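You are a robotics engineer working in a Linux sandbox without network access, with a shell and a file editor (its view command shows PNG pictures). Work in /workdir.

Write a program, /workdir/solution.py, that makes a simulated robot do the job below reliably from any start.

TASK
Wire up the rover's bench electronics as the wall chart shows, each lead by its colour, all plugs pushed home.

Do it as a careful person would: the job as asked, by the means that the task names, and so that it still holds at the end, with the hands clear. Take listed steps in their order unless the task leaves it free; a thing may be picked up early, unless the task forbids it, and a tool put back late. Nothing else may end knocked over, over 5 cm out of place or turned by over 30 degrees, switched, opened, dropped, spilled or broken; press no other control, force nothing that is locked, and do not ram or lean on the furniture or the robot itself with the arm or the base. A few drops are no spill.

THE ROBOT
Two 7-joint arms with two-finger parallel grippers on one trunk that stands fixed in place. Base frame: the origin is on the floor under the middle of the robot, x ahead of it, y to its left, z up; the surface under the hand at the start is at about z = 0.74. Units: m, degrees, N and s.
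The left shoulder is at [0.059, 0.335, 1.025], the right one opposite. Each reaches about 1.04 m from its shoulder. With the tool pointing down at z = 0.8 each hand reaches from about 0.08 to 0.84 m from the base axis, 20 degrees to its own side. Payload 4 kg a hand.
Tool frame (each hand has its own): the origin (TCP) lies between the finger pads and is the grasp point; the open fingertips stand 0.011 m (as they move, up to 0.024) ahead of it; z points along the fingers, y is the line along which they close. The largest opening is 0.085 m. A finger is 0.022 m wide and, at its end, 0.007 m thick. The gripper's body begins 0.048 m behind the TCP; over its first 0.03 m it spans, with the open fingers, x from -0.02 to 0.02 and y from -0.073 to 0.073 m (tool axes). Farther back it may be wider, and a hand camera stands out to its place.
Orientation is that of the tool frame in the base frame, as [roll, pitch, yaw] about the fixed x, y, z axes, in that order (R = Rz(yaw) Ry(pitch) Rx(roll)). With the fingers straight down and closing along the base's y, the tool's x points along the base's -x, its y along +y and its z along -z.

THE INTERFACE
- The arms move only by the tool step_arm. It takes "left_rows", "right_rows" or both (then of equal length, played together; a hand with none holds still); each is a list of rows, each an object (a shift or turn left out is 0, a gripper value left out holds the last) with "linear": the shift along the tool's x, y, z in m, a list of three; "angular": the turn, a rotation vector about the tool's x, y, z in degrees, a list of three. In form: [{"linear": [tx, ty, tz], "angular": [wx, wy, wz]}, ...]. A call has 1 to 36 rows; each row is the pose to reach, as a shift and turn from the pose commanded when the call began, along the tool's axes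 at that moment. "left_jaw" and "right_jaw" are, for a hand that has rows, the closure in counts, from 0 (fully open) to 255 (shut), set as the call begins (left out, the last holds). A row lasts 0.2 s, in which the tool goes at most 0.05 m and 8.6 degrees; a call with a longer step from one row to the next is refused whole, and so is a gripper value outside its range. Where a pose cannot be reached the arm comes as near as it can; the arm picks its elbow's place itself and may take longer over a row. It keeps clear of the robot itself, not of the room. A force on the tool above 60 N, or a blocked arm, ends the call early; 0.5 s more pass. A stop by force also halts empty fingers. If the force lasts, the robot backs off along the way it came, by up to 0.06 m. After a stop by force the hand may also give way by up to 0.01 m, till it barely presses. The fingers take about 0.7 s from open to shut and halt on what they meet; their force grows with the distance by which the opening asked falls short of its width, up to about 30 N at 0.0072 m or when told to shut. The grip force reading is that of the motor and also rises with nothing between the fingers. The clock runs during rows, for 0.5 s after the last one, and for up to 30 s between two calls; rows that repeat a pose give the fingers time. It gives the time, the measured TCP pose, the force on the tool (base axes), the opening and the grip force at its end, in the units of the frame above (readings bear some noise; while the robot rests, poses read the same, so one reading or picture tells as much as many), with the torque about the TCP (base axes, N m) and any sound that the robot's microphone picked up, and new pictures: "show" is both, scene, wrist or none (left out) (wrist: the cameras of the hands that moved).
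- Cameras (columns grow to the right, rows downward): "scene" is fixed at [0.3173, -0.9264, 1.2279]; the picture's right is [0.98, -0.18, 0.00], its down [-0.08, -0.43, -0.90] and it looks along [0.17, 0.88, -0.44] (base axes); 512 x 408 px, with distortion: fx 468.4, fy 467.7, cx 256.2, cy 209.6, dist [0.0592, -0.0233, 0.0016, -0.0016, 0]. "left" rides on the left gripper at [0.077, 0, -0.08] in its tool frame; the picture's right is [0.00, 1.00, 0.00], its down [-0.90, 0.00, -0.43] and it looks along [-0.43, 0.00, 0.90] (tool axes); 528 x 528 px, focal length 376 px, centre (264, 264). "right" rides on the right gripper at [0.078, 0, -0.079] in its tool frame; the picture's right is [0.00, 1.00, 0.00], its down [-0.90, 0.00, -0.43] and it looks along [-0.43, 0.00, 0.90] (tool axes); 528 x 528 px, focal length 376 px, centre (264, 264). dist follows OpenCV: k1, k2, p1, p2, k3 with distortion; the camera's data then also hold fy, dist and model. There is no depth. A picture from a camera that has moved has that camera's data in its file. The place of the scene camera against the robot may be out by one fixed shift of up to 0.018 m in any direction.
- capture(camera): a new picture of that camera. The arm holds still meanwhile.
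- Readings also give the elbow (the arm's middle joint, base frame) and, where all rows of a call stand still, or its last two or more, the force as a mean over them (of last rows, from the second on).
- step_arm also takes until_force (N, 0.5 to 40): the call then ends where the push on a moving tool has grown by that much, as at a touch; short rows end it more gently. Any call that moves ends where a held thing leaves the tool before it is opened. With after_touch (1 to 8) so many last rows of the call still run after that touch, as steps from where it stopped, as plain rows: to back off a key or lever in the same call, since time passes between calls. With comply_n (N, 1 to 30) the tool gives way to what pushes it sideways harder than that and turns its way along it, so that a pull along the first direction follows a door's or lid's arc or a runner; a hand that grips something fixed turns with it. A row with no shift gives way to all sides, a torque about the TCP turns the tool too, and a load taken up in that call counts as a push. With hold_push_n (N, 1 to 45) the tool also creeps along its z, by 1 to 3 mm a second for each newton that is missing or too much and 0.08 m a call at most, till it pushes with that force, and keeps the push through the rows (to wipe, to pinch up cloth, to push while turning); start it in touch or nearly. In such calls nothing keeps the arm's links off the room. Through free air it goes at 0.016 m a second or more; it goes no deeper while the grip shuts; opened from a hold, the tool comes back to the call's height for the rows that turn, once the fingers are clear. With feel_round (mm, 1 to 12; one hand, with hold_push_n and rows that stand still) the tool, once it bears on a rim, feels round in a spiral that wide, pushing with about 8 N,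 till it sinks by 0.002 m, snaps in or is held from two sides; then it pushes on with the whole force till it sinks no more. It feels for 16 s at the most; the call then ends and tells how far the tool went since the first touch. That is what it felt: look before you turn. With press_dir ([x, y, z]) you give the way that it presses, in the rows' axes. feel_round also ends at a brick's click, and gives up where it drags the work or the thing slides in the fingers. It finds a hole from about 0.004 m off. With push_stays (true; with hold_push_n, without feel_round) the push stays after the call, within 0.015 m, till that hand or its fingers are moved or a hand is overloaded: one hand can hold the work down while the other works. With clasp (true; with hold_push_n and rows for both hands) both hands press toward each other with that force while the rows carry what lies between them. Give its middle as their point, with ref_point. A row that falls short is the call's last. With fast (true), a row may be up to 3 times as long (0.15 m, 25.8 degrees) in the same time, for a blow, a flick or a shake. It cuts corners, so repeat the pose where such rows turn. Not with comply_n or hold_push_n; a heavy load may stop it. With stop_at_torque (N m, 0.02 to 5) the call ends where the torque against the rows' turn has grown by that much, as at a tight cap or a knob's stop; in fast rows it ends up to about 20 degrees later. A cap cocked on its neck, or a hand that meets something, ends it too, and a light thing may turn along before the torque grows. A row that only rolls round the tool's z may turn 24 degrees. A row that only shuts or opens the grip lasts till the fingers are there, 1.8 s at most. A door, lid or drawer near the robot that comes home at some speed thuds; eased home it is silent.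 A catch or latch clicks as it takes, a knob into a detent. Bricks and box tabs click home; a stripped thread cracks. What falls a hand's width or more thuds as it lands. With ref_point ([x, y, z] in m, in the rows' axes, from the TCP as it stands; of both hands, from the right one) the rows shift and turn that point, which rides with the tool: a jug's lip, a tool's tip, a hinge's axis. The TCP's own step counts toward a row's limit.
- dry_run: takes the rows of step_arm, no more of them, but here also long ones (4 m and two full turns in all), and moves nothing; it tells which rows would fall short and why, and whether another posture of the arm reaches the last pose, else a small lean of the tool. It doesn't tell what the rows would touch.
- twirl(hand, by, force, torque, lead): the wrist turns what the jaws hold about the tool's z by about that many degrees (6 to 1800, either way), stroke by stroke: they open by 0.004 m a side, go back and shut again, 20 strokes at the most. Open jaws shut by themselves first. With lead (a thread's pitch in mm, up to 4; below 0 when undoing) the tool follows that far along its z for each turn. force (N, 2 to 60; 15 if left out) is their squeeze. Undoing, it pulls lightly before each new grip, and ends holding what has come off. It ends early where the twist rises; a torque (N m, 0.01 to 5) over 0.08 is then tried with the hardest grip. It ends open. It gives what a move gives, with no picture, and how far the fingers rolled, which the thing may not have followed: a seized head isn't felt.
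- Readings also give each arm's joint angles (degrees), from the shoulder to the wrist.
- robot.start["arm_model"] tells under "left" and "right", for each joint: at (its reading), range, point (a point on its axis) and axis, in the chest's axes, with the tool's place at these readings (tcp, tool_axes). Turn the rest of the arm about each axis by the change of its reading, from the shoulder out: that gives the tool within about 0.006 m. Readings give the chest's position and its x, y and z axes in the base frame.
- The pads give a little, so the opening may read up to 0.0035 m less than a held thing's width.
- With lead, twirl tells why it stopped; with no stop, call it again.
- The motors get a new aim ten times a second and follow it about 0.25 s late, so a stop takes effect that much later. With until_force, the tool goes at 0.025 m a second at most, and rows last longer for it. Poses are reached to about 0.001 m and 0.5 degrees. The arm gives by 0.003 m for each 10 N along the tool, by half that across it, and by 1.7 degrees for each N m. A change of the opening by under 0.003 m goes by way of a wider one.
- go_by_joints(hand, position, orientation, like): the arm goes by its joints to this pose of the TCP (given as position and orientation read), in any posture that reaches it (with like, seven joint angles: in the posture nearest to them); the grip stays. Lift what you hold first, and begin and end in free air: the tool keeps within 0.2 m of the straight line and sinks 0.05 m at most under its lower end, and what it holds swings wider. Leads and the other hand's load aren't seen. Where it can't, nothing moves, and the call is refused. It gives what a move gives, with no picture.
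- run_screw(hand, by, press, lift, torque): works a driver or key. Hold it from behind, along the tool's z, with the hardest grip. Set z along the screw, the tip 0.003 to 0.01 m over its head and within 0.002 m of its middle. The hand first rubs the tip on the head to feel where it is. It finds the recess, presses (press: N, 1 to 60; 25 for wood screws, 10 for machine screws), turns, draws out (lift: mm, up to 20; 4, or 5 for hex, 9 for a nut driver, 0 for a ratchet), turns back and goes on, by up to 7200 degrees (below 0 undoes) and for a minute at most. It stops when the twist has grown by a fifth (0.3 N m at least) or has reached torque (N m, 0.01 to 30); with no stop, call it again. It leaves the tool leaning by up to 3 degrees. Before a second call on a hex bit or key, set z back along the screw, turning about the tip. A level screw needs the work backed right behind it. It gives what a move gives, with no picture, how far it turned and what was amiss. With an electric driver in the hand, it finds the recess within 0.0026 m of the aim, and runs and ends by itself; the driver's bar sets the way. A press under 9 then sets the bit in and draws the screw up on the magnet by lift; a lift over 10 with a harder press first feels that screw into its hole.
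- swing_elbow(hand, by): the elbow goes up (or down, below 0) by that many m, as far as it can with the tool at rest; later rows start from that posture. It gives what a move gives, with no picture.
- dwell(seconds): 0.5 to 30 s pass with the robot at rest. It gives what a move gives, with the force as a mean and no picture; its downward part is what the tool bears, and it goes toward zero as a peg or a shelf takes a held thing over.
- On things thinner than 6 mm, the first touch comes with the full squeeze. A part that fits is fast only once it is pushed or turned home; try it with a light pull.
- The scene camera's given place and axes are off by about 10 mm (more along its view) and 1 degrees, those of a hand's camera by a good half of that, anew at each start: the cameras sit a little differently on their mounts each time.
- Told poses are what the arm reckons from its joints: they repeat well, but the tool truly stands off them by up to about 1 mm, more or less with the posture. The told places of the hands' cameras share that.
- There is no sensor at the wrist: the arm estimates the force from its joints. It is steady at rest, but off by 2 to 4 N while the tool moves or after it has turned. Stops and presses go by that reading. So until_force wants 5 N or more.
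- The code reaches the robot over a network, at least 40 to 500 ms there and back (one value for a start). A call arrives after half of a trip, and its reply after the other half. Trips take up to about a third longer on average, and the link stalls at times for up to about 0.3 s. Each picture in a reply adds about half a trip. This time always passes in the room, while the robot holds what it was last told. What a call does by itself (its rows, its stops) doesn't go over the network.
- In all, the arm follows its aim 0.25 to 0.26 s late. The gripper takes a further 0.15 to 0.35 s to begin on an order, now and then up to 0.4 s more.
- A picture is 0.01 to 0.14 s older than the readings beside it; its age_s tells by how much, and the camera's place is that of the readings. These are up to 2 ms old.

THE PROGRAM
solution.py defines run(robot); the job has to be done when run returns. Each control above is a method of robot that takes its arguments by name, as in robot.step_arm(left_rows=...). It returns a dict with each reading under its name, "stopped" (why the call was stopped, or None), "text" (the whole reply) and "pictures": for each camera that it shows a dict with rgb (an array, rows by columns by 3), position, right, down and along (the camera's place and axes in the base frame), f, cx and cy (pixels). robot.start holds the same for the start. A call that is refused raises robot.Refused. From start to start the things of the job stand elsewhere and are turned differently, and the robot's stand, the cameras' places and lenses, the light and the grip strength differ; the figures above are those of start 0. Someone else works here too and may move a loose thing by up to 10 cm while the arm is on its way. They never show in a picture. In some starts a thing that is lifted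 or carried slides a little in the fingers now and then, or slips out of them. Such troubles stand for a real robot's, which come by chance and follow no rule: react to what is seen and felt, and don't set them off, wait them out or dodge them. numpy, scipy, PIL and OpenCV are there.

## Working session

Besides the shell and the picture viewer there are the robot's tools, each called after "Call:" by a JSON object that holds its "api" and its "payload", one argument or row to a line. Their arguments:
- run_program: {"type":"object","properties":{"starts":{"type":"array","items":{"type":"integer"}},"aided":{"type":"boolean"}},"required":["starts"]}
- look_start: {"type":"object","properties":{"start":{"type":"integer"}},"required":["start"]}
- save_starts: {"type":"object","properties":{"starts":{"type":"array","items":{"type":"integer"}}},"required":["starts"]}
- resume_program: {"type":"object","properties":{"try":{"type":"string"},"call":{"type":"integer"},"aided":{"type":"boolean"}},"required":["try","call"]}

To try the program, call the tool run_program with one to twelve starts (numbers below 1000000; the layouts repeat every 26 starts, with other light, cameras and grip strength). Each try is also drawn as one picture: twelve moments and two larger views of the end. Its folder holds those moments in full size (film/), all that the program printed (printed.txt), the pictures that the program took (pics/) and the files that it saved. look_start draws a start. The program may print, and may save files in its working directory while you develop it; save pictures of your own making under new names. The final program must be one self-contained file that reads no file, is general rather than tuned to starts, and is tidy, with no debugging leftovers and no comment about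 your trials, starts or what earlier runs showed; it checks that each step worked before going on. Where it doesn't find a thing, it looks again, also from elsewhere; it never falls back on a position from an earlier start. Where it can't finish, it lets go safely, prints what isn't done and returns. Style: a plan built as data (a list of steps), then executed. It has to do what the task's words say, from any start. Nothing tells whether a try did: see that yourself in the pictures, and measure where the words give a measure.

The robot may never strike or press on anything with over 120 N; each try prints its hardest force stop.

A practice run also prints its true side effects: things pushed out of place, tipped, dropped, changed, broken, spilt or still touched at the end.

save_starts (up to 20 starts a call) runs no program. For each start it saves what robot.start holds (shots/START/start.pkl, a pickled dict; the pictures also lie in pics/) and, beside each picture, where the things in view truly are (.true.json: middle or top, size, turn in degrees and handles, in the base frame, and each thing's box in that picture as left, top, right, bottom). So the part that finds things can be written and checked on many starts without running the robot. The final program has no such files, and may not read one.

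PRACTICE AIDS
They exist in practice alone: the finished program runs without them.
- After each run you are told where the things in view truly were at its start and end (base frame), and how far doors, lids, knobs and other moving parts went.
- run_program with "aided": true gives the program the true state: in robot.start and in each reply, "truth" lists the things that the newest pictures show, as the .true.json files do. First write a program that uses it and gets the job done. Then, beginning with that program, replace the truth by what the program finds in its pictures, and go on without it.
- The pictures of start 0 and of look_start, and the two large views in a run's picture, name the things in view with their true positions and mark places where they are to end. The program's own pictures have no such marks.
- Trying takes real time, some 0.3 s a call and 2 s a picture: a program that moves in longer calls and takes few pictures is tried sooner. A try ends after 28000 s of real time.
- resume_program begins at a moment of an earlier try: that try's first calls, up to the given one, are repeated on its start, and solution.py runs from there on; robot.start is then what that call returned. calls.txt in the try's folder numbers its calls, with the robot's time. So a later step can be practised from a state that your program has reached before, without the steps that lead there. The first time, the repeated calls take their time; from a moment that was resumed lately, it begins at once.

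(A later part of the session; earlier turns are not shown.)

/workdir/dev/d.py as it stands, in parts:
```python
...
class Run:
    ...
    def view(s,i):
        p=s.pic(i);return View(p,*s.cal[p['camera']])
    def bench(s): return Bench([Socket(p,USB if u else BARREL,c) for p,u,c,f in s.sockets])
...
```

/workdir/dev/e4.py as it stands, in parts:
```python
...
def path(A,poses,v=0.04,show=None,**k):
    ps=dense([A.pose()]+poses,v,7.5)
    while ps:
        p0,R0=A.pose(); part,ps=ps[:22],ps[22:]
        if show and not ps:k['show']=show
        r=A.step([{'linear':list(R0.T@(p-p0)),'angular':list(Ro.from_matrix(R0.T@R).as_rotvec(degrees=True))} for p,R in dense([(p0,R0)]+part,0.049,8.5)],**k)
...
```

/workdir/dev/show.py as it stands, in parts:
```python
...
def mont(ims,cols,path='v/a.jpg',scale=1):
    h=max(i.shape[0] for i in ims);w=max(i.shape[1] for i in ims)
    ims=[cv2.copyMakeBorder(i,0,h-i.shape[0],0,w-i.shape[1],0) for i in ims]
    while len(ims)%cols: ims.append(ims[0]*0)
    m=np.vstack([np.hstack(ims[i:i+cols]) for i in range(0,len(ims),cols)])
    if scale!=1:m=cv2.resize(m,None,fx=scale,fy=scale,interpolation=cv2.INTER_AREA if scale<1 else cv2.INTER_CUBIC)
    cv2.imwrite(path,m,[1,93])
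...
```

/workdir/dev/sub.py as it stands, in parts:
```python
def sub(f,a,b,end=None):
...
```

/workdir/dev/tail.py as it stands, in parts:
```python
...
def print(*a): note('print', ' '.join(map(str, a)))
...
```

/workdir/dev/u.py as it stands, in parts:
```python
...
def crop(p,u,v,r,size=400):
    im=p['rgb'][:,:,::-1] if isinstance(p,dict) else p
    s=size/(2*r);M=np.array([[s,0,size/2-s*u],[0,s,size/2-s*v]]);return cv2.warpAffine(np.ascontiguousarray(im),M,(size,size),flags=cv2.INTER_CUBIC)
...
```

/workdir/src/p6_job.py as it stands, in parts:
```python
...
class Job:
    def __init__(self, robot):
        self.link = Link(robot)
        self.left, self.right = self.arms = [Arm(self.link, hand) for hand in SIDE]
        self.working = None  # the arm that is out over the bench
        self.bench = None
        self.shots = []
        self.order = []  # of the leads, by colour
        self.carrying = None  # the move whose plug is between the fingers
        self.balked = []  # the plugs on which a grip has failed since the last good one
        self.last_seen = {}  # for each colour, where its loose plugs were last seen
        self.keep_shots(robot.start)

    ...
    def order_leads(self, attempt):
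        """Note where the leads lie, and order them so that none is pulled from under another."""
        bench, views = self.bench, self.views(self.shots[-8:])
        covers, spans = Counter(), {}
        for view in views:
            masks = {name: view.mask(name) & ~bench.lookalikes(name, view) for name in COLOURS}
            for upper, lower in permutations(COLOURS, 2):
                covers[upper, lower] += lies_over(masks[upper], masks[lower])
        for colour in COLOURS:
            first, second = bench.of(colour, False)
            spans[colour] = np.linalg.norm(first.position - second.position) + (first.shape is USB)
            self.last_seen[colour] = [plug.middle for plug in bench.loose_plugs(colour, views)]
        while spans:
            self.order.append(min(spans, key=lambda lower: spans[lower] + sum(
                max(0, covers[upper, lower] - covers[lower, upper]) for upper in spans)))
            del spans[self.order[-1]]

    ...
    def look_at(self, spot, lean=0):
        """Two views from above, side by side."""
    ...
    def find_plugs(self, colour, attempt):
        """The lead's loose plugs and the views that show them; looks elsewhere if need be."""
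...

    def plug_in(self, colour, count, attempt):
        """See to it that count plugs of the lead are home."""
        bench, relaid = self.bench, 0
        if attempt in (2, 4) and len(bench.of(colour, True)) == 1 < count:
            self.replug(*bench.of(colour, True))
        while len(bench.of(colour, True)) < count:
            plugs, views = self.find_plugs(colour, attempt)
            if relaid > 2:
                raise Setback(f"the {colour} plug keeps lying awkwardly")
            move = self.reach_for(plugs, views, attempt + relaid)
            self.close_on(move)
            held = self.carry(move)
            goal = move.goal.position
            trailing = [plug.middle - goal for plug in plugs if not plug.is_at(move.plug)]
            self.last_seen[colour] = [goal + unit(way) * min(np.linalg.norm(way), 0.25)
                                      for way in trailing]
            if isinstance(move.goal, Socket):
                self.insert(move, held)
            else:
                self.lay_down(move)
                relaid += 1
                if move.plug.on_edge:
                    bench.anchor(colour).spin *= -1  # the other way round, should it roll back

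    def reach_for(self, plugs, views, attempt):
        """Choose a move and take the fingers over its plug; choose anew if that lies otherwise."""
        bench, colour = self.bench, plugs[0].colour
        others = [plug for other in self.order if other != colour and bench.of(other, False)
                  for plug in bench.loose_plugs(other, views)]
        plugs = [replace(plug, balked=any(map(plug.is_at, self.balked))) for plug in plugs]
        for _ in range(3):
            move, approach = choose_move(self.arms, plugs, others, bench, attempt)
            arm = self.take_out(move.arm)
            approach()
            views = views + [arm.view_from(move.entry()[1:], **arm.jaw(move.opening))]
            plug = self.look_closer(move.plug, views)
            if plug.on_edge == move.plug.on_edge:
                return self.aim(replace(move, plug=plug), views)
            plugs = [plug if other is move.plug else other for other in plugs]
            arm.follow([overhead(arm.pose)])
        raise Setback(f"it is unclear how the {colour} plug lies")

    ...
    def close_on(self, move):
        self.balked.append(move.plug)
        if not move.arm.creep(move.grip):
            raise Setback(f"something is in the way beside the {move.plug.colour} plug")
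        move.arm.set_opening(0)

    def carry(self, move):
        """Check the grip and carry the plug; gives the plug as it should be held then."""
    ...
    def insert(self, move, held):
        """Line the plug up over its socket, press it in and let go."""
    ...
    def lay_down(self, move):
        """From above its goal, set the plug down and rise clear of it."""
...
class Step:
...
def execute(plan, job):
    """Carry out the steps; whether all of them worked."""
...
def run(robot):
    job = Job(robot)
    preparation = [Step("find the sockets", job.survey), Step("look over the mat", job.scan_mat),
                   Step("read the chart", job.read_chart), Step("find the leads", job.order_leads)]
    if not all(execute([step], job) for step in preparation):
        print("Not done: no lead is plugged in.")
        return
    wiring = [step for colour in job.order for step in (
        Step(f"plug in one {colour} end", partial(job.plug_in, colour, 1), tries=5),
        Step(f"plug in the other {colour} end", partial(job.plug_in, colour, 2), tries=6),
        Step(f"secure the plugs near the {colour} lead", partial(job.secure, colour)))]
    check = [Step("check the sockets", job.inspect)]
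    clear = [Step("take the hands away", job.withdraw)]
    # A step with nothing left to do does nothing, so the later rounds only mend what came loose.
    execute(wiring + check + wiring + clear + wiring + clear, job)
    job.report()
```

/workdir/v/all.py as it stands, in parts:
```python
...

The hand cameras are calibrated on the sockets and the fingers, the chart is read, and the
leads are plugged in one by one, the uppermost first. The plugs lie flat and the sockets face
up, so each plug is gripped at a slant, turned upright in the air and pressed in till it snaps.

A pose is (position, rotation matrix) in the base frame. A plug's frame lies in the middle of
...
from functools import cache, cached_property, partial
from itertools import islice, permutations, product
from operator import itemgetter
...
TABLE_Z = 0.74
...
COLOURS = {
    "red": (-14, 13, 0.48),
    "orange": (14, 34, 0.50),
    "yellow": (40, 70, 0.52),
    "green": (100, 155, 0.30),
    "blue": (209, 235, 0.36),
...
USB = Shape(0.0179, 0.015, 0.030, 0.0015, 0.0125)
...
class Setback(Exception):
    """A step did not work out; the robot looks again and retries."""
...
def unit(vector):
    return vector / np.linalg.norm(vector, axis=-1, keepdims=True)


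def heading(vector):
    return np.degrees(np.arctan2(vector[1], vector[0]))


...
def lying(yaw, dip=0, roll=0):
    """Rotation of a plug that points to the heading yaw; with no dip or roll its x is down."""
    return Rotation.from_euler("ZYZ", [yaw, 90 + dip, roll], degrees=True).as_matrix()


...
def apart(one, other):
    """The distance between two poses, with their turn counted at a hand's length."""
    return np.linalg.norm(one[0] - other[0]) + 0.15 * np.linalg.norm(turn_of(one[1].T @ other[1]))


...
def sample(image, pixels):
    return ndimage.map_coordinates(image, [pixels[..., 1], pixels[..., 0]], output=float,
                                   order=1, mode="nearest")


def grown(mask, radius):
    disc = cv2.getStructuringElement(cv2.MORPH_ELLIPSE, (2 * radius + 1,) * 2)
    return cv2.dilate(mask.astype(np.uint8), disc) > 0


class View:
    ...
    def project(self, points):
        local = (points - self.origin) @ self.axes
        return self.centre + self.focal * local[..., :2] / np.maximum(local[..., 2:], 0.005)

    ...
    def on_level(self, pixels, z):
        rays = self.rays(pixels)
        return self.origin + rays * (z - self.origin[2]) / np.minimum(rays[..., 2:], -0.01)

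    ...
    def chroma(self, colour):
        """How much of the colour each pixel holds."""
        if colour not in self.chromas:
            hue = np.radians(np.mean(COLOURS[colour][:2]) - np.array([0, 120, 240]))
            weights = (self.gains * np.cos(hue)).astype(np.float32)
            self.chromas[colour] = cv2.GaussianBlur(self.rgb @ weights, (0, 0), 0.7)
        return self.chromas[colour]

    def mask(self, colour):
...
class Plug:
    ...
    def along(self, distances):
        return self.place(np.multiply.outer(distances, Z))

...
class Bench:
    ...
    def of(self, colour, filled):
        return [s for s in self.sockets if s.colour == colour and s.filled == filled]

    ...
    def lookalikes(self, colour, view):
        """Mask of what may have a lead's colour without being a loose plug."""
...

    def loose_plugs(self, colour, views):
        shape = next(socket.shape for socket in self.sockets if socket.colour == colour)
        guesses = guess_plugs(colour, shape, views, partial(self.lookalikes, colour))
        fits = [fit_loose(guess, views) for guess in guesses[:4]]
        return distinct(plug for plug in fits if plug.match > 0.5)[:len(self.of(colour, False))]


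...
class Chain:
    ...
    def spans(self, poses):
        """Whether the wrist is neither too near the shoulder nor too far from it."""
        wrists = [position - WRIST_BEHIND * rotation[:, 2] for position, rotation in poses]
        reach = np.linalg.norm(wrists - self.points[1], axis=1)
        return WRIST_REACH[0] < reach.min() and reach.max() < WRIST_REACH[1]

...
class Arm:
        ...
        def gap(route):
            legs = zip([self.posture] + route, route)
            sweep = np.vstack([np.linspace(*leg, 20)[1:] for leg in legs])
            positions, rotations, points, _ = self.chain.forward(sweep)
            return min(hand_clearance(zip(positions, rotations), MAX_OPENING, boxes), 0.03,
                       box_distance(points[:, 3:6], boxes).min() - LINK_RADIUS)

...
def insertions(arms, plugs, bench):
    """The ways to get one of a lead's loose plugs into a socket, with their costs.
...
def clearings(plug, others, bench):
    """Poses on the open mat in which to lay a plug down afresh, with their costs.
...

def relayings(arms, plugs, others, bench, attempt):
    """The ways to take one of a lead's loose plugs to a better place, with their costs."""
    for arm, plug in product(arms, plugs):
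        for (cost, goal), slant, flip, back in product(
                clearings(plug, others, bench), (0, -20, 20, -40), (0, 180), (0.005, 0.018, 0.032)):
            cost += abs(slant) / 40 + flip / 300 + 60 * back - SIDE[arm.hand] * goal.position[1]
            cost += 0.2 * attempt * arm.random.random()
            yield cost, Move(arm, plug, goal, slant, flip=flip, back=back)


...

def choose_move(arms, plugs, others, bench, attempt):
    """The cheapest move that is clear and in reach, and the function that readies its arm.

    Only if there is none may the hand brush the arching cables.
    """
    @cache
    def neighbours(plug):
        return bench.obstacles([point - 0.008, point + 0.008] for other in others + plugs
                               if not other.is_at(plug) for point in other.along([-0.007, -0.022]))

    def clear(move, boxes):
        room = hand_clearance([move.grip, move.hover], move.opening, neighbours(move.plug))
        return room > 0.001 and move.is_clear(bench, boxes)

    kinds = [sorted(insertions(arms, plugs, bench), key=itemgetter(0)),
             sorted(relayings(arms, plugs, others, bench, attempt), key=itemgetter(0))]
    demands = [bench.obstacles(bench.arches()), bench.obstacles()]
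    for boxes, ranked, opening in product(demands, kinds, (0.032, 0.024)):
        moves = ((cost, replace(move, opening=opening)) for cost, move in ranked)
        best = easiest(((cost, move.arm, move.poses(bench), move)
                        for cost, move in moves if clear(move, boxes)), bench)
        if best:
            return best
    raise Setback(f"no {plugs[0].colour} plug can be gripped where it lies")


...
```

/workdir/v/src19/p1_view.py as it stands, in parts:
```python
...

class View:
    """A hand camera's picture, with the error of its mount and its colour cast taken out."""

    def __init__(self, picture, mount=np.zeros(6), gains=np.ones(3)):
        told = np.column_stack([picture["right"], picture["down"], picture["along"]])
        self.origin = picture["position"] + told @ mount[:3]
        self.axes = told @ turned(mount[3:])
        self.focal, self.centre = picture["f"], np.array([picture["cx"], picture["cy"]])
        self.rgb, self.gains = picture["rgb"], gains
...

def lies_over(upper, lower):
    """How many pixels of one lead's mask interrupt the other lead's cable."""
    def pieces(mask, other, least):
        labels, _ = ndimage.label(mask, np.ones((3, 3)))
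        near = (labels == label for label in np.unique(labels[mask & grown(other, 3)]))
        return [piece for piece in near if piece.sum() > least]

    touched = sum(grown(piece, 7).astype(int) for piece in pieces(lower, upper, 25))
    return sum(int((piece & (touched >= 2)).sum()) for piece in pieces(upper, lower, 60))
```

View /workdir/v/a.jpg

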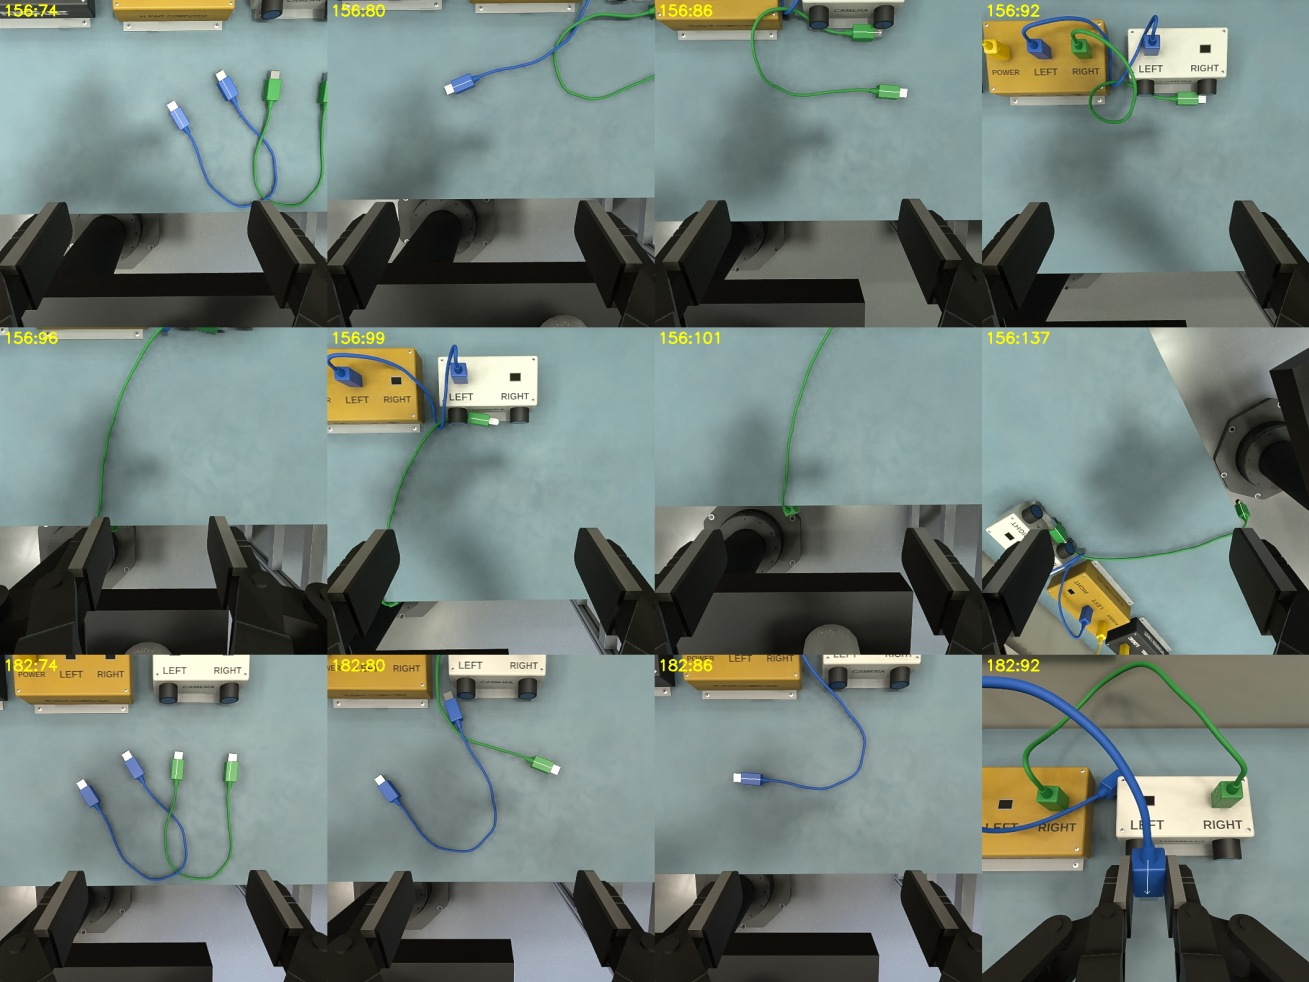

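```bash
cd /workdir && cat dev/t35.py; cat dev/S.py | head -20; cat > dev/t37.py <<'E'
from d import *
from multiprocessing import Pool
def over(upper, lower):
    def pieces(mask, other, least):
        labels, _ = ndimage.label(mask, np.ones((3, 3)))
        near = (labels == label for label in np.unique(labels[mask & grown(other, 3)]))
        return [piece for piece in near if piece.sum() > least]
    touched = sum((grown(piece, 7).astype(int) for piece in pieces(lower, upper, 25)),np.zeros(upper.shape,int))
    return np.argwhere((sum(pieces(upper, lower, 60),np.zeros(upper.shape,int))>0) & (touched >= 2))[:, ::-1]
def scan(r):
    i=[k for k,p in enumerate(r.pics) if p['camera']!='scene' and abs(p['position'][2]-1.13)<.004 and p['call']>5 and p['call']<30]
    return i[-8:]
def one(a):
    r=Run(*a);B=r.bench();ids=scan(r);pts={}
    for i in ids:
        v=r.view(i);m={c:v.mask(c)&~B.lookalikes(c,v) for c in COLOURS}
        for u,l in permutations(COLOURS,2):
            px=over(m[u],m[l])
            if len(px):pts.setdefault(tuple(sorted((u,l))),[]).extend((p,u,i) for p in v.on_level(px,TABLE_Z+.006))
    out=[]
    for pair,ps in pts.items():
        while ps:
            P_=np.array([p[0] for p in ps]);d=np.linalg.norm(P_[:,None]-P_[None],axis=2)<.015;k=d.sum(1).argmax()
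            own=[p for p,o in zip(ps,d[k]) if o];ps=[p for p,o in zip(ps,d[k]) if not o]
            c=np.mean([p[0] for p in own],0)
            out.append('%s%s@%.2f,%.2f:'%(pair[0][0],pair[1][0],c[0],c[1])+'/'.join('%s%d(%d)'%(u[0].upper(),sum(p[1]==u for p in own),len({p[2] for p in own if p[1]==u})) for u in pair if any(p[1]==u for p in own)))
    return r.st%26,r.st,len(ids),'  '.join(sorted(out))
if __name__=='__main__':
    A={int(d.split('start')[1].split('/')[0]):int(d.split('runs/')[1][:3]) for n in sys.argv[1].split(',') for d in glob.glob('/workdir/runs/%03d_*/log.pkl'%int(n))}
    for x in sorted(Pool(4).map(one,[(n,s) for s,n in A.items()])):print(*x)
E
./py -W ignore dev/t37.py 19,20,21
```

```text
from d import *
ims=[]
for a in sys.argv[2:]:
    st,x,y=a.split(':');r=Run(sys.argv[1],st);B=r.bench();p=np.array([float(x),float(y),.742])
    I=[i for i,q in enumerate(r.pics) if q['camera']!='scene' and sum(k['call']==q['call'] for k in r.pics)==2][-8:];V=[r.view(i) for i in I]
    c=Counter()
    for v in V:
        m={n:v.mask(n)&~B.lookalikes(n,v) for n in COLOURS}
        for u,l in permutations(COLOURS,2):c[u+'>'+l]+=lies_over(m[u],m[l])
    print(st,r.order,{k:n for k,n in c.items() if n})
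    v=min(V,key=lambda v:np.linalg.norm(v.project(p)-[264,190]));ims.append(crop(v.rgb[:,:,::-1],*v.project(p),135,540))
mont(ims,3)
import glob
exec(compile("\n\n".join(open(f).read() for f in sorted(glob.glob('/workdir/src/p*.py'))),'/workdir/v/all.py','exec'))
open('/workdir/v/all.py','w').write("\n\n".join(open(f).read() for f in sorted(glob.glob('/workdir/src/p*.py'))))
0 156 8 bg@0.33,-0.40:B166(3)  bg@0.42,-0.39:G133(3)  ry@0.35,-0.13:R160(5)  ry@0.42,-0.10:R126(5)/Y39(2)
0 182 8 bg@0.33,-0.40:B162(3)  bg@0.42,-0.39:G176(4)  ry@0.36,-0.13:R138(5)  ry@0.42,-0.10:R112(5)/Y59(3)
1 79 8 by@0.41,-0.12:B33(4)  ry@0.40,-0.08:R152(5)/Y59(2)
2 80 8 
3 81 8 
4 82 8 op@0.39,0.24:O156(4)
5 83 8 
6 84 8 ry@0.43,-0.16:Y142(5)
7 85 8 by@0.44,-0.14:B36(1)
8 86 8 bg@0.42,-0.40:G155(3)  bg@0.52,-0.38:B193(4)  or@0.45,0.01:O231(4)  or@0.57,0.05:O36(1)
9 87 8 by@0.38,-0.10:Y203(4)  by@0.47,-0.13:Y2(1)  by@0.49,-0.12:Y107(1)  by@0.50,-0.11:Y3(1)
10 88 8 
11 63 8 by@0.36,-0.08:B144(4)  ry@0.37,-0.02:R177(5)/Y117(4)
12 64 8 
13 65 8 
14 66 8 
15 67 8 by@0.34,-0.14:B159(4)
16 68 8 or@0.36,0.14:O184(4)  ry@0.36,0.07:R112(4)  ry@0.42,0.08:R137(5)/Y77(3)
17 69 8 ry@0.39,-0.05:R131(4)/Y28(1)
18 70 8 or@0.40,-0.06:O403(5)  or@0.48,-0.02:O38(2)
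19 71 8 by@0.44,-0.15:B161(4)  ry@0.44,-0.13:Y241(5)  ry@0.53,-0.10:R138(5)/Y102(4)
20 72 8 ry@0.46,-0.04:Y192(4)  ry@0.55,-0.04:Y133(5)
21 73 8 op@0.44,0.23:P31(1)
22 74 8 by@0.42,-0.14:Y191(4)  by@0.52,-0.13:B169(5)
23 75 8 
24 76 8 by@0.40,-0.23:Y86(2)
25 77 8 ry@0.36,0.11:R84(4)
```

```bash
cd /workdir && cat > dev/t38.py <<'E'
from d import *
from multiprocessing import Pool
from itertools import combinations
from scipy.spatial.distance import cdist
def sight_crossings(view, masks):
    """Where one lead passes over another, as (upper colour, lower colour, place)."""
    found = []
    for upper, lower in permutations(masks, 2):
        both = cv2.morphologyEx((masks[upper] | masks[lower]).astype(np.uint8), cv2.MORPH_CLOSE, np.ones((3, 3))) > 0
        over = both & (view.chroma(upper) > view.chroma(lower))
        labels, count = ndimage.label(both & ~over)
        near = grown(over, 3)
        ends = [np.argwhere(near & (labels == label))[:, ::-1] for label in np.unique(labels[near])[1:] if (labels == label).sum() > 25]
        for one, other in combinations(ends, 2):
            gaps = cdist(one, other)
            a, b = np.unravel_index(gaps.argmin(), gaps.shape)
            line = np.linspace(one[a], other[b], 9)[1:-1]
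            if gaps.min() < 40 and sample(over, line).mean() > 0.6:
                found.append((upper, lower, view.on_level(line[3], TABLE_Z + 0.006),gaps.min()))
    return found
def big(m):
    l,_=ndimage.label(m,np.ones((3,3)));return m&(np.bincount(l.ravel())>60)[l]
def scan(r):
    return [i for i,q in enumerate(r.pics) if q['camera']!='scene' and sum(k['call']==q['call'] for k in r.pics)==2][-8:]
def one(a):
    r=Run(*a);B=r.bench();ids=scan(r);pts={};V=[r.view(i) for i in ids];ims=[]
    for v in V:
        m={c:big(v.mask(c)&~B.lookalikes(c,v)) for c in COLOURS}
        for u,l,p,g in sight_crossings(v,m):pts.setdefault(tuple(sorted((u,l))),[]).append((p,u,g))
    out=[]
    for pair,ps in pts.items():
        p=np.mean([q[0] for q in ps],0)+[.02,0,0];v=min(V,key=lambda v:np.linalg.norm(v.project(p)-[264,190]));im=crop(v.rgb[:,:,::-1],*v.project(p),85,290);cv2.putText(im,'%d %s%s'%(r.st%26,pair[0][0],pair[1][0]),(3,14),0,.5,(0,255,255),1);ims.append(im)
        while ps:
            P_=np.array([p[0] for p in ps]);d=np.linalg.norm(P_[:,None]-P_[None],axis=2)<.015;k=d.sum(1).argmax()
            own=[p for p,o in zip(ps,d[k]) if o];ps=[p for p,o in zip(ps,d[k]) if not o]
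            c=np.mean([p[0] for p in own],0)
            out.append('%s%s@%.2f,%.2f:'%(pair[0][0],pair[1][0],c[0],c[1])+''.join(p[1][0].upper() for p in own)+'%d'%np.mean([p[2] for p in own]))
    return r.st%26,r.st,'  '.join(sorted(out)),ims
if __name__=='__main__':
    A={int(d.split('start')[1].split('/')[0]):int(d.split('runs/')[1][:3]) for n in sys.argv[1].split(',') for d in glob.glob('/workdir/runs/%03d_*/log.pkl'%int(n))}
    ims=[]
    for x in sorted(Pool(4).map(one,[(n,s) for s,n in A.items() if s!=182]),key=lambda x:x[:2]):
        if x[2]:print(*x[:3]);ims+=x[3]
    mont(ims,6)
E
./py -W ignore dev/t38.py 19,20,21
```

```text
0 156 bg@0.33,-0.40:BBB6  bg@0.42,-0.39:GGG5  ry@0.35,-0.13:RRRR5  ry@0.42,-0.10:RRRR5
1 79 by@0.41,-0.12:B11  ry@0.40,-0.08:RR4
4 82 op@0.39,0.24:OOOO7  or@0.46,0.13:OO31
6 84 ry@0.43,-0.16:YYYYY7  ry@0.51,-0.16:RR26
8 86 bg@0.42,-0.40:GGG5  bg@0.52,-0.38:BBBB5  or@0.45,0.01:OOOO7
9 87 by@0.38,-0.10:YYYY7  by@0.49,-0.12:Y6
11 63 by@0.36,-0.08:B3  ry@0.37,-0.02:R6
15 67 by@0.34,-0.14:B6
16 68 or@0.36,0.14:OOOO7  ry@0.36,0.07:RRRR5  ry@0.42,0.08:RR5
17 69 ry@0.39,-0.05:RRR5
18 70 or@0.40,-0.06:OOOOO6  or@0.48,-0.02:O13
19 71 by@0.44,-0.15:BBBB5  ry@0.44,-0.13:YYYYY6  ry@0.53,-0.10:RR5
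20 72 ry@0.46,-0.04:YYYY5  ry@0.55,-0.04:YYYYY7
22 74 by@0.42,-0.14:YYYY7  by@0.52,-0.13:BBBBB4  op@0.50,0.22:O33
24 76 by@0.40,-0.23:YY6
25 77 or@0.42,0.12:O17  ry@0.36,0.11:RRR7
```

View /workdir/v/a.jpg

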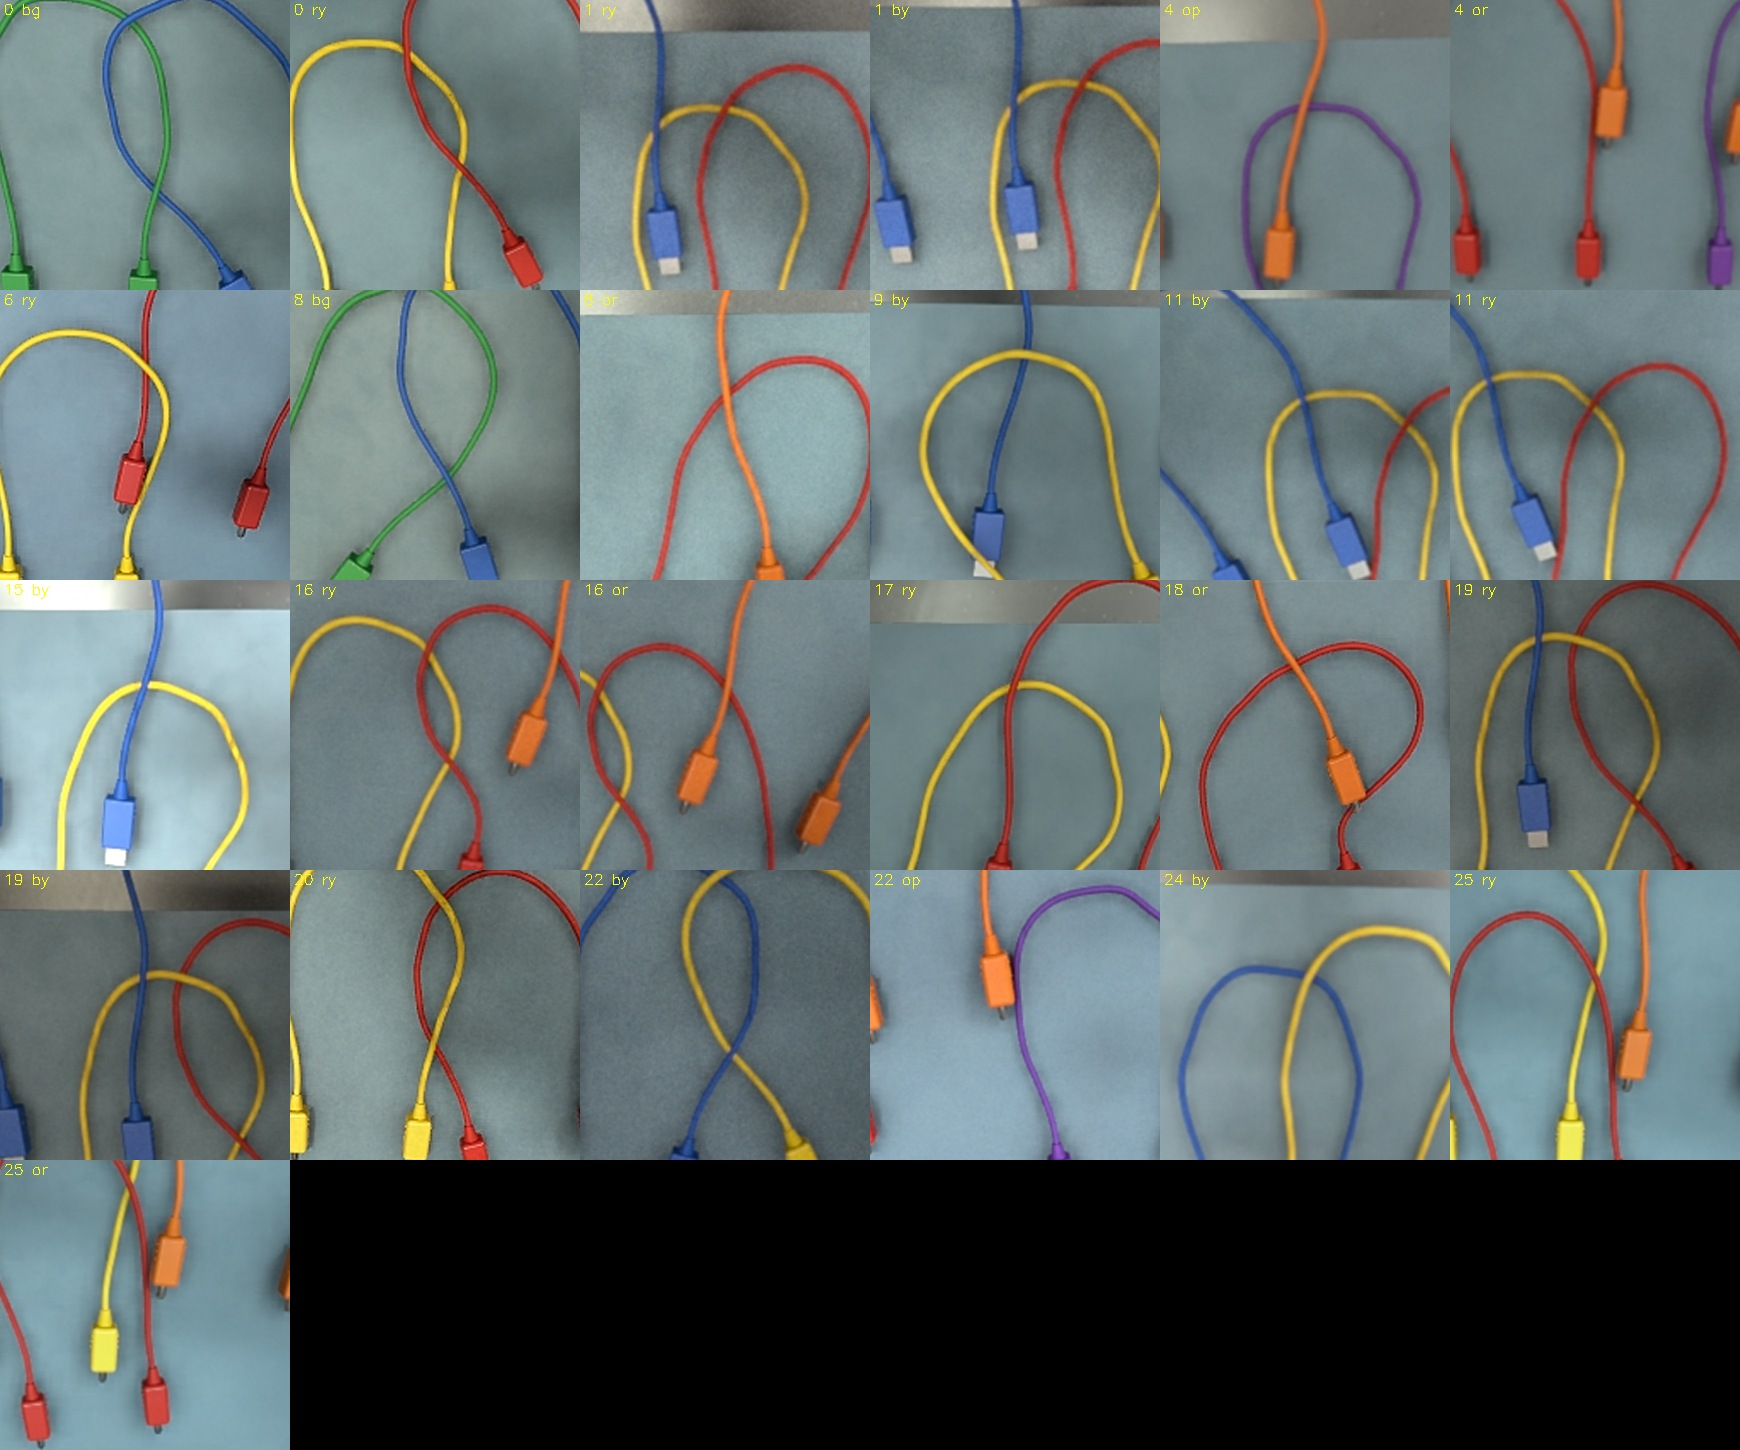

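```bash
cd /workdir && python3 - <<'E'
s=open('dev/t38.py').read()
a=s.index('def sight_crossings');b=s.index('def big')
s=s[:a]+'''def sight_crossings(view, masks):
    found = []
    for upper, lower in permutations(masks, 2):
        over = (view.chroma(upper) > view.chroma(lower)) & grown(masks[upper], 2)
        stubs = masks[lower] & grown(masks[upper], 7) & ~over
        _, _, stats, centres = cv2.connectedComponentsWithStats(stubs.astype(np.uint8), connectivity=4)
        for one, other in combinations(centres[1:][stats[1:, cv2.CC_STAT_AREA] > 8], 2):
            middle = (one + other) / 2
            if np.linalg.norm(one - other) < 30 and sample(over, middle[None]) > 0.5:
                found.append((upper, lower, view.on_level(middle, TABLE_Z + 0.006), np.linalg.norm(one - other)))
    return found
'''+s[b:].replace('    mont(ims,6)\n','').replace(' if s!=182','')
open('dev/t39.py','w').write(s)
E
./py -W ignore dev/t39.py 15,16,17,18,19,20,21
```

```text
0 156 bg@0.33,-0.40:BBB13  bg@0.42,-0.39:GGG15  ry@0.36,-0.13:RRRRR16  ry@0.42,-0.10:RRRRR15
0 182 bg@0.33,-0.40:BBB13  bg@0.42,-0.39:GGG14  ry@0.36,-0.13:RRRRR16  ry@0.42,-0.10:RRRRR15
1 27 by@0.41,-0.12:BBB26  ry@0.40,-0.08:RRRR13
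1 53 by@0.41,-0.12:BBB27  ry@0.40,-0.08:RRRRR13
1 79 by@0.41,-0.12:BBB26  ry@0.40,-0.08:RRRRR12
4 4 op@0.39,0.23:OOOO14
4 30 op@0.39,0.24:OOOO14
4 82 op@0.39,0.23:OOOO15
6 32 ry@0.43,-0.16:YYYY21
6 84 ry@0.43,-0.16:YYYYY20
7 7 by@0.44,-0.14:BBBBB13
7 33 by@0.44,-0.14:BBBB13
7 85 by@0.44,-0.14:BBBBB13
8 34 bg@0.42,-0.40:GGG14  bg@0.52,-0.38:BBBB13  or@0.45,0.01:OOOO15  or@0.57,0.05:O17
8 86 bg@0.42,-0.40:GGG14  bg@0.52,-0.38:BBBB13  or@0.45,0.01:OOOO15  or@0.57,0.05:O18
9 35 by@0.38,-0.10:YYYY13
9 87 by@0.38,-0.10:YYYY13  by@0.48,-0.12:Y14
11 37 by@0.36,-0.08:BBBB13  ry@0.37,-0.02:RRRRR12
11 63 by@0.36,-0.08:BBBB13  ry@0.37,-0.02:RRRR12
15 41 by@0.34,-0.14:BBBB15
15 67 by@0.34,-0.15:BBBB14
16 42 or@0.36,0.14:OOOO18  ry@0.36,0.07:RRRR15  ry@0.42,0.08:RRRRR13
16 68 or@0.36,0.14:OOOO18  ry@0.36,0.07:RRRR15  ry@0.42,0.08:RRRRR14
17 43 ry@0.39,-0.05:RRRR15
17 69 ry@0.39,-0.05:RRRR16
18 44 or@0.40,-0.06:OOOO12  or@0.47,-0.02:O21
18 70 or@0.40,-0.06:OOOOO12  or@0.47,-0.02:O22
19 45 by@0.44,-0.16:BBBB15  ry@0.44,-0.13:YYYYY13  ry@0.53,-0.10:RRRRR13
19 71 by@0.44,-0.16:BBBB15  ry@0.44,-0.13:YYYYY13  ry@0.53,-0.10:RRRRR12
20 20 ry@0.46,-0.04:YYYY13  ry@0.54,-0.04:YYYYY20
20 46 ry@0.46,-0.04:YYYY13  ry@0.54,-0.04:YYYY19
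20 72 ry@0.46,-0.04:YYYY13  ry@0.55,-0.04:YYYYY19
22 22 by@0.42,-0.14:YYYY15  by@0.52,-0.13:BBBBB13
22 48 by@0.42,-0.14:YYYY15  by@0.52,-0.13:BBBBB14
22 74 by@0.42,-0.14:YYYY15  by@0.52,-0.13:BBBBB14
24 50 by@0.40,-0.22:YYYY13
24 76 by@0.40,-0.23:YYYY12
25 51 or@0.41,0.12:O24  ry@0.36,0.11:RRRR22
25 77 ry@0.36,0.11:RRRR21
```

```bash
cd /workdir && cp -r src v/src21 && python3 - <<'E'
import sys
sys.path.insert(0,'dev')
from sub import sub
sub(0,'from itertools import islice,','from itertools import combinations, islice,')
sub(0,'''The hand cameras are calibrated on the sockets and the fingers, the chart is read, and the
leads are plugged in one by one, the uppermost first. The plugs lie flat and the sockets face
up, so each plug is gripped at a slant, turned upright in the air and pressed in till it snaps.
''','''The hand cameras are calibrated on the sockets and the fingers, the chart is read, and the leads
are unhooked from each other and plugged in one by one, the uppermost first. The plugs lie flat
and the sockets face up, so each plug is gripped at a slant, turned upright in the air and
pressed in till it snaps.
''')
s=open('src/p1_view.py').read()
s=s[:s.index('def lies_over')]+'''def sight_crossings(view, masks, upper, lower):
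    """Places where the upper lead runs between two stubs of the lower one."""
    over = (view.chroma(upper) > view.chroma(lower)) & grown(masks[upper], 2)
    stubs = (masks[lower] & grown(masks[upper], 7) & ~over).astype(np.uint8)
    _, _, stats, centres = cv2.connectedComponentsWithStats(stubs, connectivity=4)
    pairs = combinations(centres[1:][stats[1:, cv2.CC_STAT_AREA] > 8], 2)
    gaps = [(one + other) / 2 for one, other in pairs if np.linalg.norm(one - other) < 32]
    return [view.on_level(gap, TABLE_Z + 0.006) for gap in gaps if sample(over, gap[None]) > 0.5]
'''
open('src/p1_view.py','w').write(s)
sub(1,'''class View:''','''def without_specks(mask):
    labels, _ = ndimage.label(mask, np.ones((3, 3)))
    return mask & (np.bincount(labels.ravel()) > 60)[labels]


class View:''')
sub(3,'''    def loose_plugs(self''','''    def crossings(self, views):
        """Where one loose lead passes over another, by (upper colour, lower colour)."""
        sightings = {pair: [] for pair in permutations(COLOURS, 2)}
        for view in views:
            masks = {colour: without_specks(view.mask(colour) & ~self.lookalikes(colour, view))
                     for colour in COLOURS}
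            for pair, places in sightings.items():
                places += sight_crossings(view, masks, *pair)
        return {pair: np.median(places, 0) for pair, places in sightings.items() if len(places) > 1}

    def loose_plugs(self''')
sub(5,'''def relayings(arms, plugs, others, bench, attempt):
    """The ways to take one of a lead's loose plugs to a better place, with their costs."""
    for arm, plug in product(arms, plugs):
        for (cost, goal), slant, flip, back in product(
                clearings(plug, others, bench), (0, -20, 20, -40), (0, 180), (0.005, 0.018, 0.032)):
''','''def swung_between(plug, ends, pivot):
    """Poses for a plug swung round the pivot to between another lead's ends, with their costs."""
    way = unit(np.mean([end.position for end in ends], 0) - pivot)
    rotation = lying(heading(way + sum(end.rotation[:, 2] for end in ends)))
    for slack in (0, 0.015, 0.03):
        x, y, _ = pivot + way * (np.linalg.norm(plug.position - pivot) - slack)
        yield 40 * slack, replace(plug, position=np.r_[x, y, TABLE_Z + 0.01], rotation=rotation)


def relayings(arms, plugs, places, attempt):
    """The ways to lay one of the plugs down at one of its places(plug), with their costs."""
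    for arm, plug in product(arms, plugs):
        for (cost, goal), slant, flip, back in product(
                places(plug), (0, -20, 20, -40), (0, 180), (0.005, 0.018, 0.032)):
''')
sub(5,'''def choose_move(arms, plugs, others, bench, attempt):
    """The cheapest move that is clear and in reach, and the function that readies its arm.

    Only if there is none may the hand brush the arching cables.
    """
''','''def choose_move(arms, plugs, others, bench, attempt, places):
    """The cheapest move that is clear and in reach, and the function that readies its arm.

    It leads to one of the places, if given; else into a socket or, failing that, to a clearing.
    Only if there is no other way may the hand brush the arching cables.
    """
''')
sub(5,'''    kinds = [sorted(insertions(arms, plugs, bench), key=itemgetter(0)),
             sorted(relayings(arms, plugs, others, bench, attempt), key=itemgetter(0))]
''','''    direct = [] if places else insertions(arms, plugs, bench)
    places = places or partial(clearings, others=others, bench=bench)
    kinds = [sorted(moves, key=itemgetter(0))
             for moves in (direct, relayings(arms, plugs, places, attempt))]
''')
sub(6,'''        self.order = []  # of the leads, by colour
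''','''        self.order = []  # of the leads, by colour
        self.hooks = []  # leads that lie hooked together, as (upper, lower) next to the plugs
''')
sub(6,'''        covers, spans = Counter(), {}
''','''        crossings, spans = bench.crossings(views), {}
        for colour in COLOURS:
            first, second = bench.of(colour, False)
            spans[colour] = np.linalg.norm(first.position - second.position) + (first.shape is USB)
            self.last_seen[colour] = [plug.middle for plug in bench.loose_plugs(colour, views)]
        to_plug = {pair: min([1] + [np.linalg.norm(place - end) for end in self.last_seen[pair[0]]])
                   for pair, place in crossings.items()}
        self.hooks = [pair for pair in crossings if to_plug[pair] < to_plug.get(pair[::-1], 0)]
        lasting = crossings.keys() - self.hooks
        while spans:
            covered = {lower for upper, lower in lasting if upper in spans}
            self.order.append(min(spans, key=lambda colour: (colour in covered, spans[colour])))
''','            del spans[self.order[-1]]')
sub(6,'''    def plug_in(self''','''    def unhook(self, upper, lower, attempt):
        """Lift the upper lead's plug back over the lower lead, and check that they are apart."""
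        for moved in (False, True):
            plugs, views = self.find_plugs(upper, attempt)
            ends, more = self.find_plugs(lower, attempt)
            views += more + self.look_at(np.mean([end.along(-0.13) for end in ends], 0))
            crossings = self.bench.crossings(views)
            if not {(upper, lower), (lower, upper)} <= crossings.keys():
                return
            if moved or len(ends) < 2:
                raise Setback(f"the {upper} and {lower} leads are still hooked together")
            plug = min(plugs, key=lambda p: np.linalg.norm(p.middle - crossings[upper, lower]))
            places = partial(swung_between, ends=ends, pivot=crossings[lower, upper])
            move = self.reach_for([plug], views, attempt, places)
            self.close_on(move)
            self.carry(move)
            self.last_seen[upper] = [other.middle for other in plugs if other is not plug]
            self.lay_down(move)

    def plug_in(self''')
sub(6,'def reach_for(self, plugs, views, attempt):','def reach_for(self, plugs, views, attempt, places=None):')
sub(6,'choose_move(self.arms, plugs, others, bench, attempt)','choose_move(self.arms, plugs, others, bench, attempt, places)')
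sub(6,'''    wiring = [step''','''    unhooking = [Step(f"unhook the {upper} lead", partial(job.unhook, upper, lower))
                 for upper, lower in job.hooks]
    wiring = [step''')
sub(6,'execute(wiring + check','execute(unhooking + wiring + check')
E
sed -n '/def order_leads/,/def take_out/p' src/p6_job.py; ./build.sh dev/tail.py; awk 'length>100' src/*.py; cat > dev/t40.py <<'E'
from d import *
from types import SimpleNamespace as N
from multiprocessing import Pool
def one(a):
    r=Run(*a);I=[i for i,q in enumerate(r.pics) if q['camera']!='scene' and sum(k['call']==q['call'] for k in r.pics)==2][-8:]
    j=N(bench=r.bench(),shots=I,views=lambda I:[r.view(i) for i in I],last_seen={},order=[]);Job.order_leads(j,0)
    return r.st%26,r.st,''.join(c[0] for c in r.order),''.join(c[0] for c in j.order),j.hooks or ''
if __name__=='__main__':
    A={int(d.split('start')[1].split('/')[0]):int(d.split('runs/')[1][:3]) for n in sys.argv[1].split(',') for d in glob.glob('/workdir/runs/%03d_*/log.pkl'%int(n))}
    for x in sorted(Pool(4).map(one,[(n,s) for s,n in A.items()])):
        if x[2]!=x[3] or x[4]:print(*x)
E
./py -W ignore dev/t40.py 19,20,21
```

```text
    def order_leads(self, attempt):
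        """Note where the leads lie, and order them so that none is pulled from under another."""
        bench, views = self.bench, self.views(self.shots[-8:])
        crossings, spans = bench.crossings(views), {}
        for colour in COLOURS:
            first, second = bench.of(colour, False)
            spans[colour] = np.linalg.norm(first.position - second.position) + (first.shape is USB)
            self.last_seen[colour] = [plug.middle for plug in bench.loose_plugs(colour, views)]
        to_plug = {pair: min([1] + [np.linalg.norm(place - end) for end in self.last_seen[pair[0]]])
                   for pair, place in crossings.items()}
        self.hooks = [pair for pair in crossings if to_plug[pair] < to_plug.get(pair[::-1], 0)]
        lasting = crossings.keys() - self.hooks
        while spans:
            covered = {lower for upper, lower in lasting if upper in spans}
            self.order.append(min(spans, key=lambda colour: (colour in covered, spans[colour])))
            del spans[self.order[-1]]

    def take_out(self, arm):
1702 lines
0 156 pryobg pryobg [('green', 'blue')]
0 182 pryogb pryobg [('green', 'blue')]
8 86 yporbg yporgb [('blue', 'green')]
19 71 pobyrg pobyrg [('red', 'yellow')]
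22 74 yprobg yprobg [('blue', 'yellow')]
```

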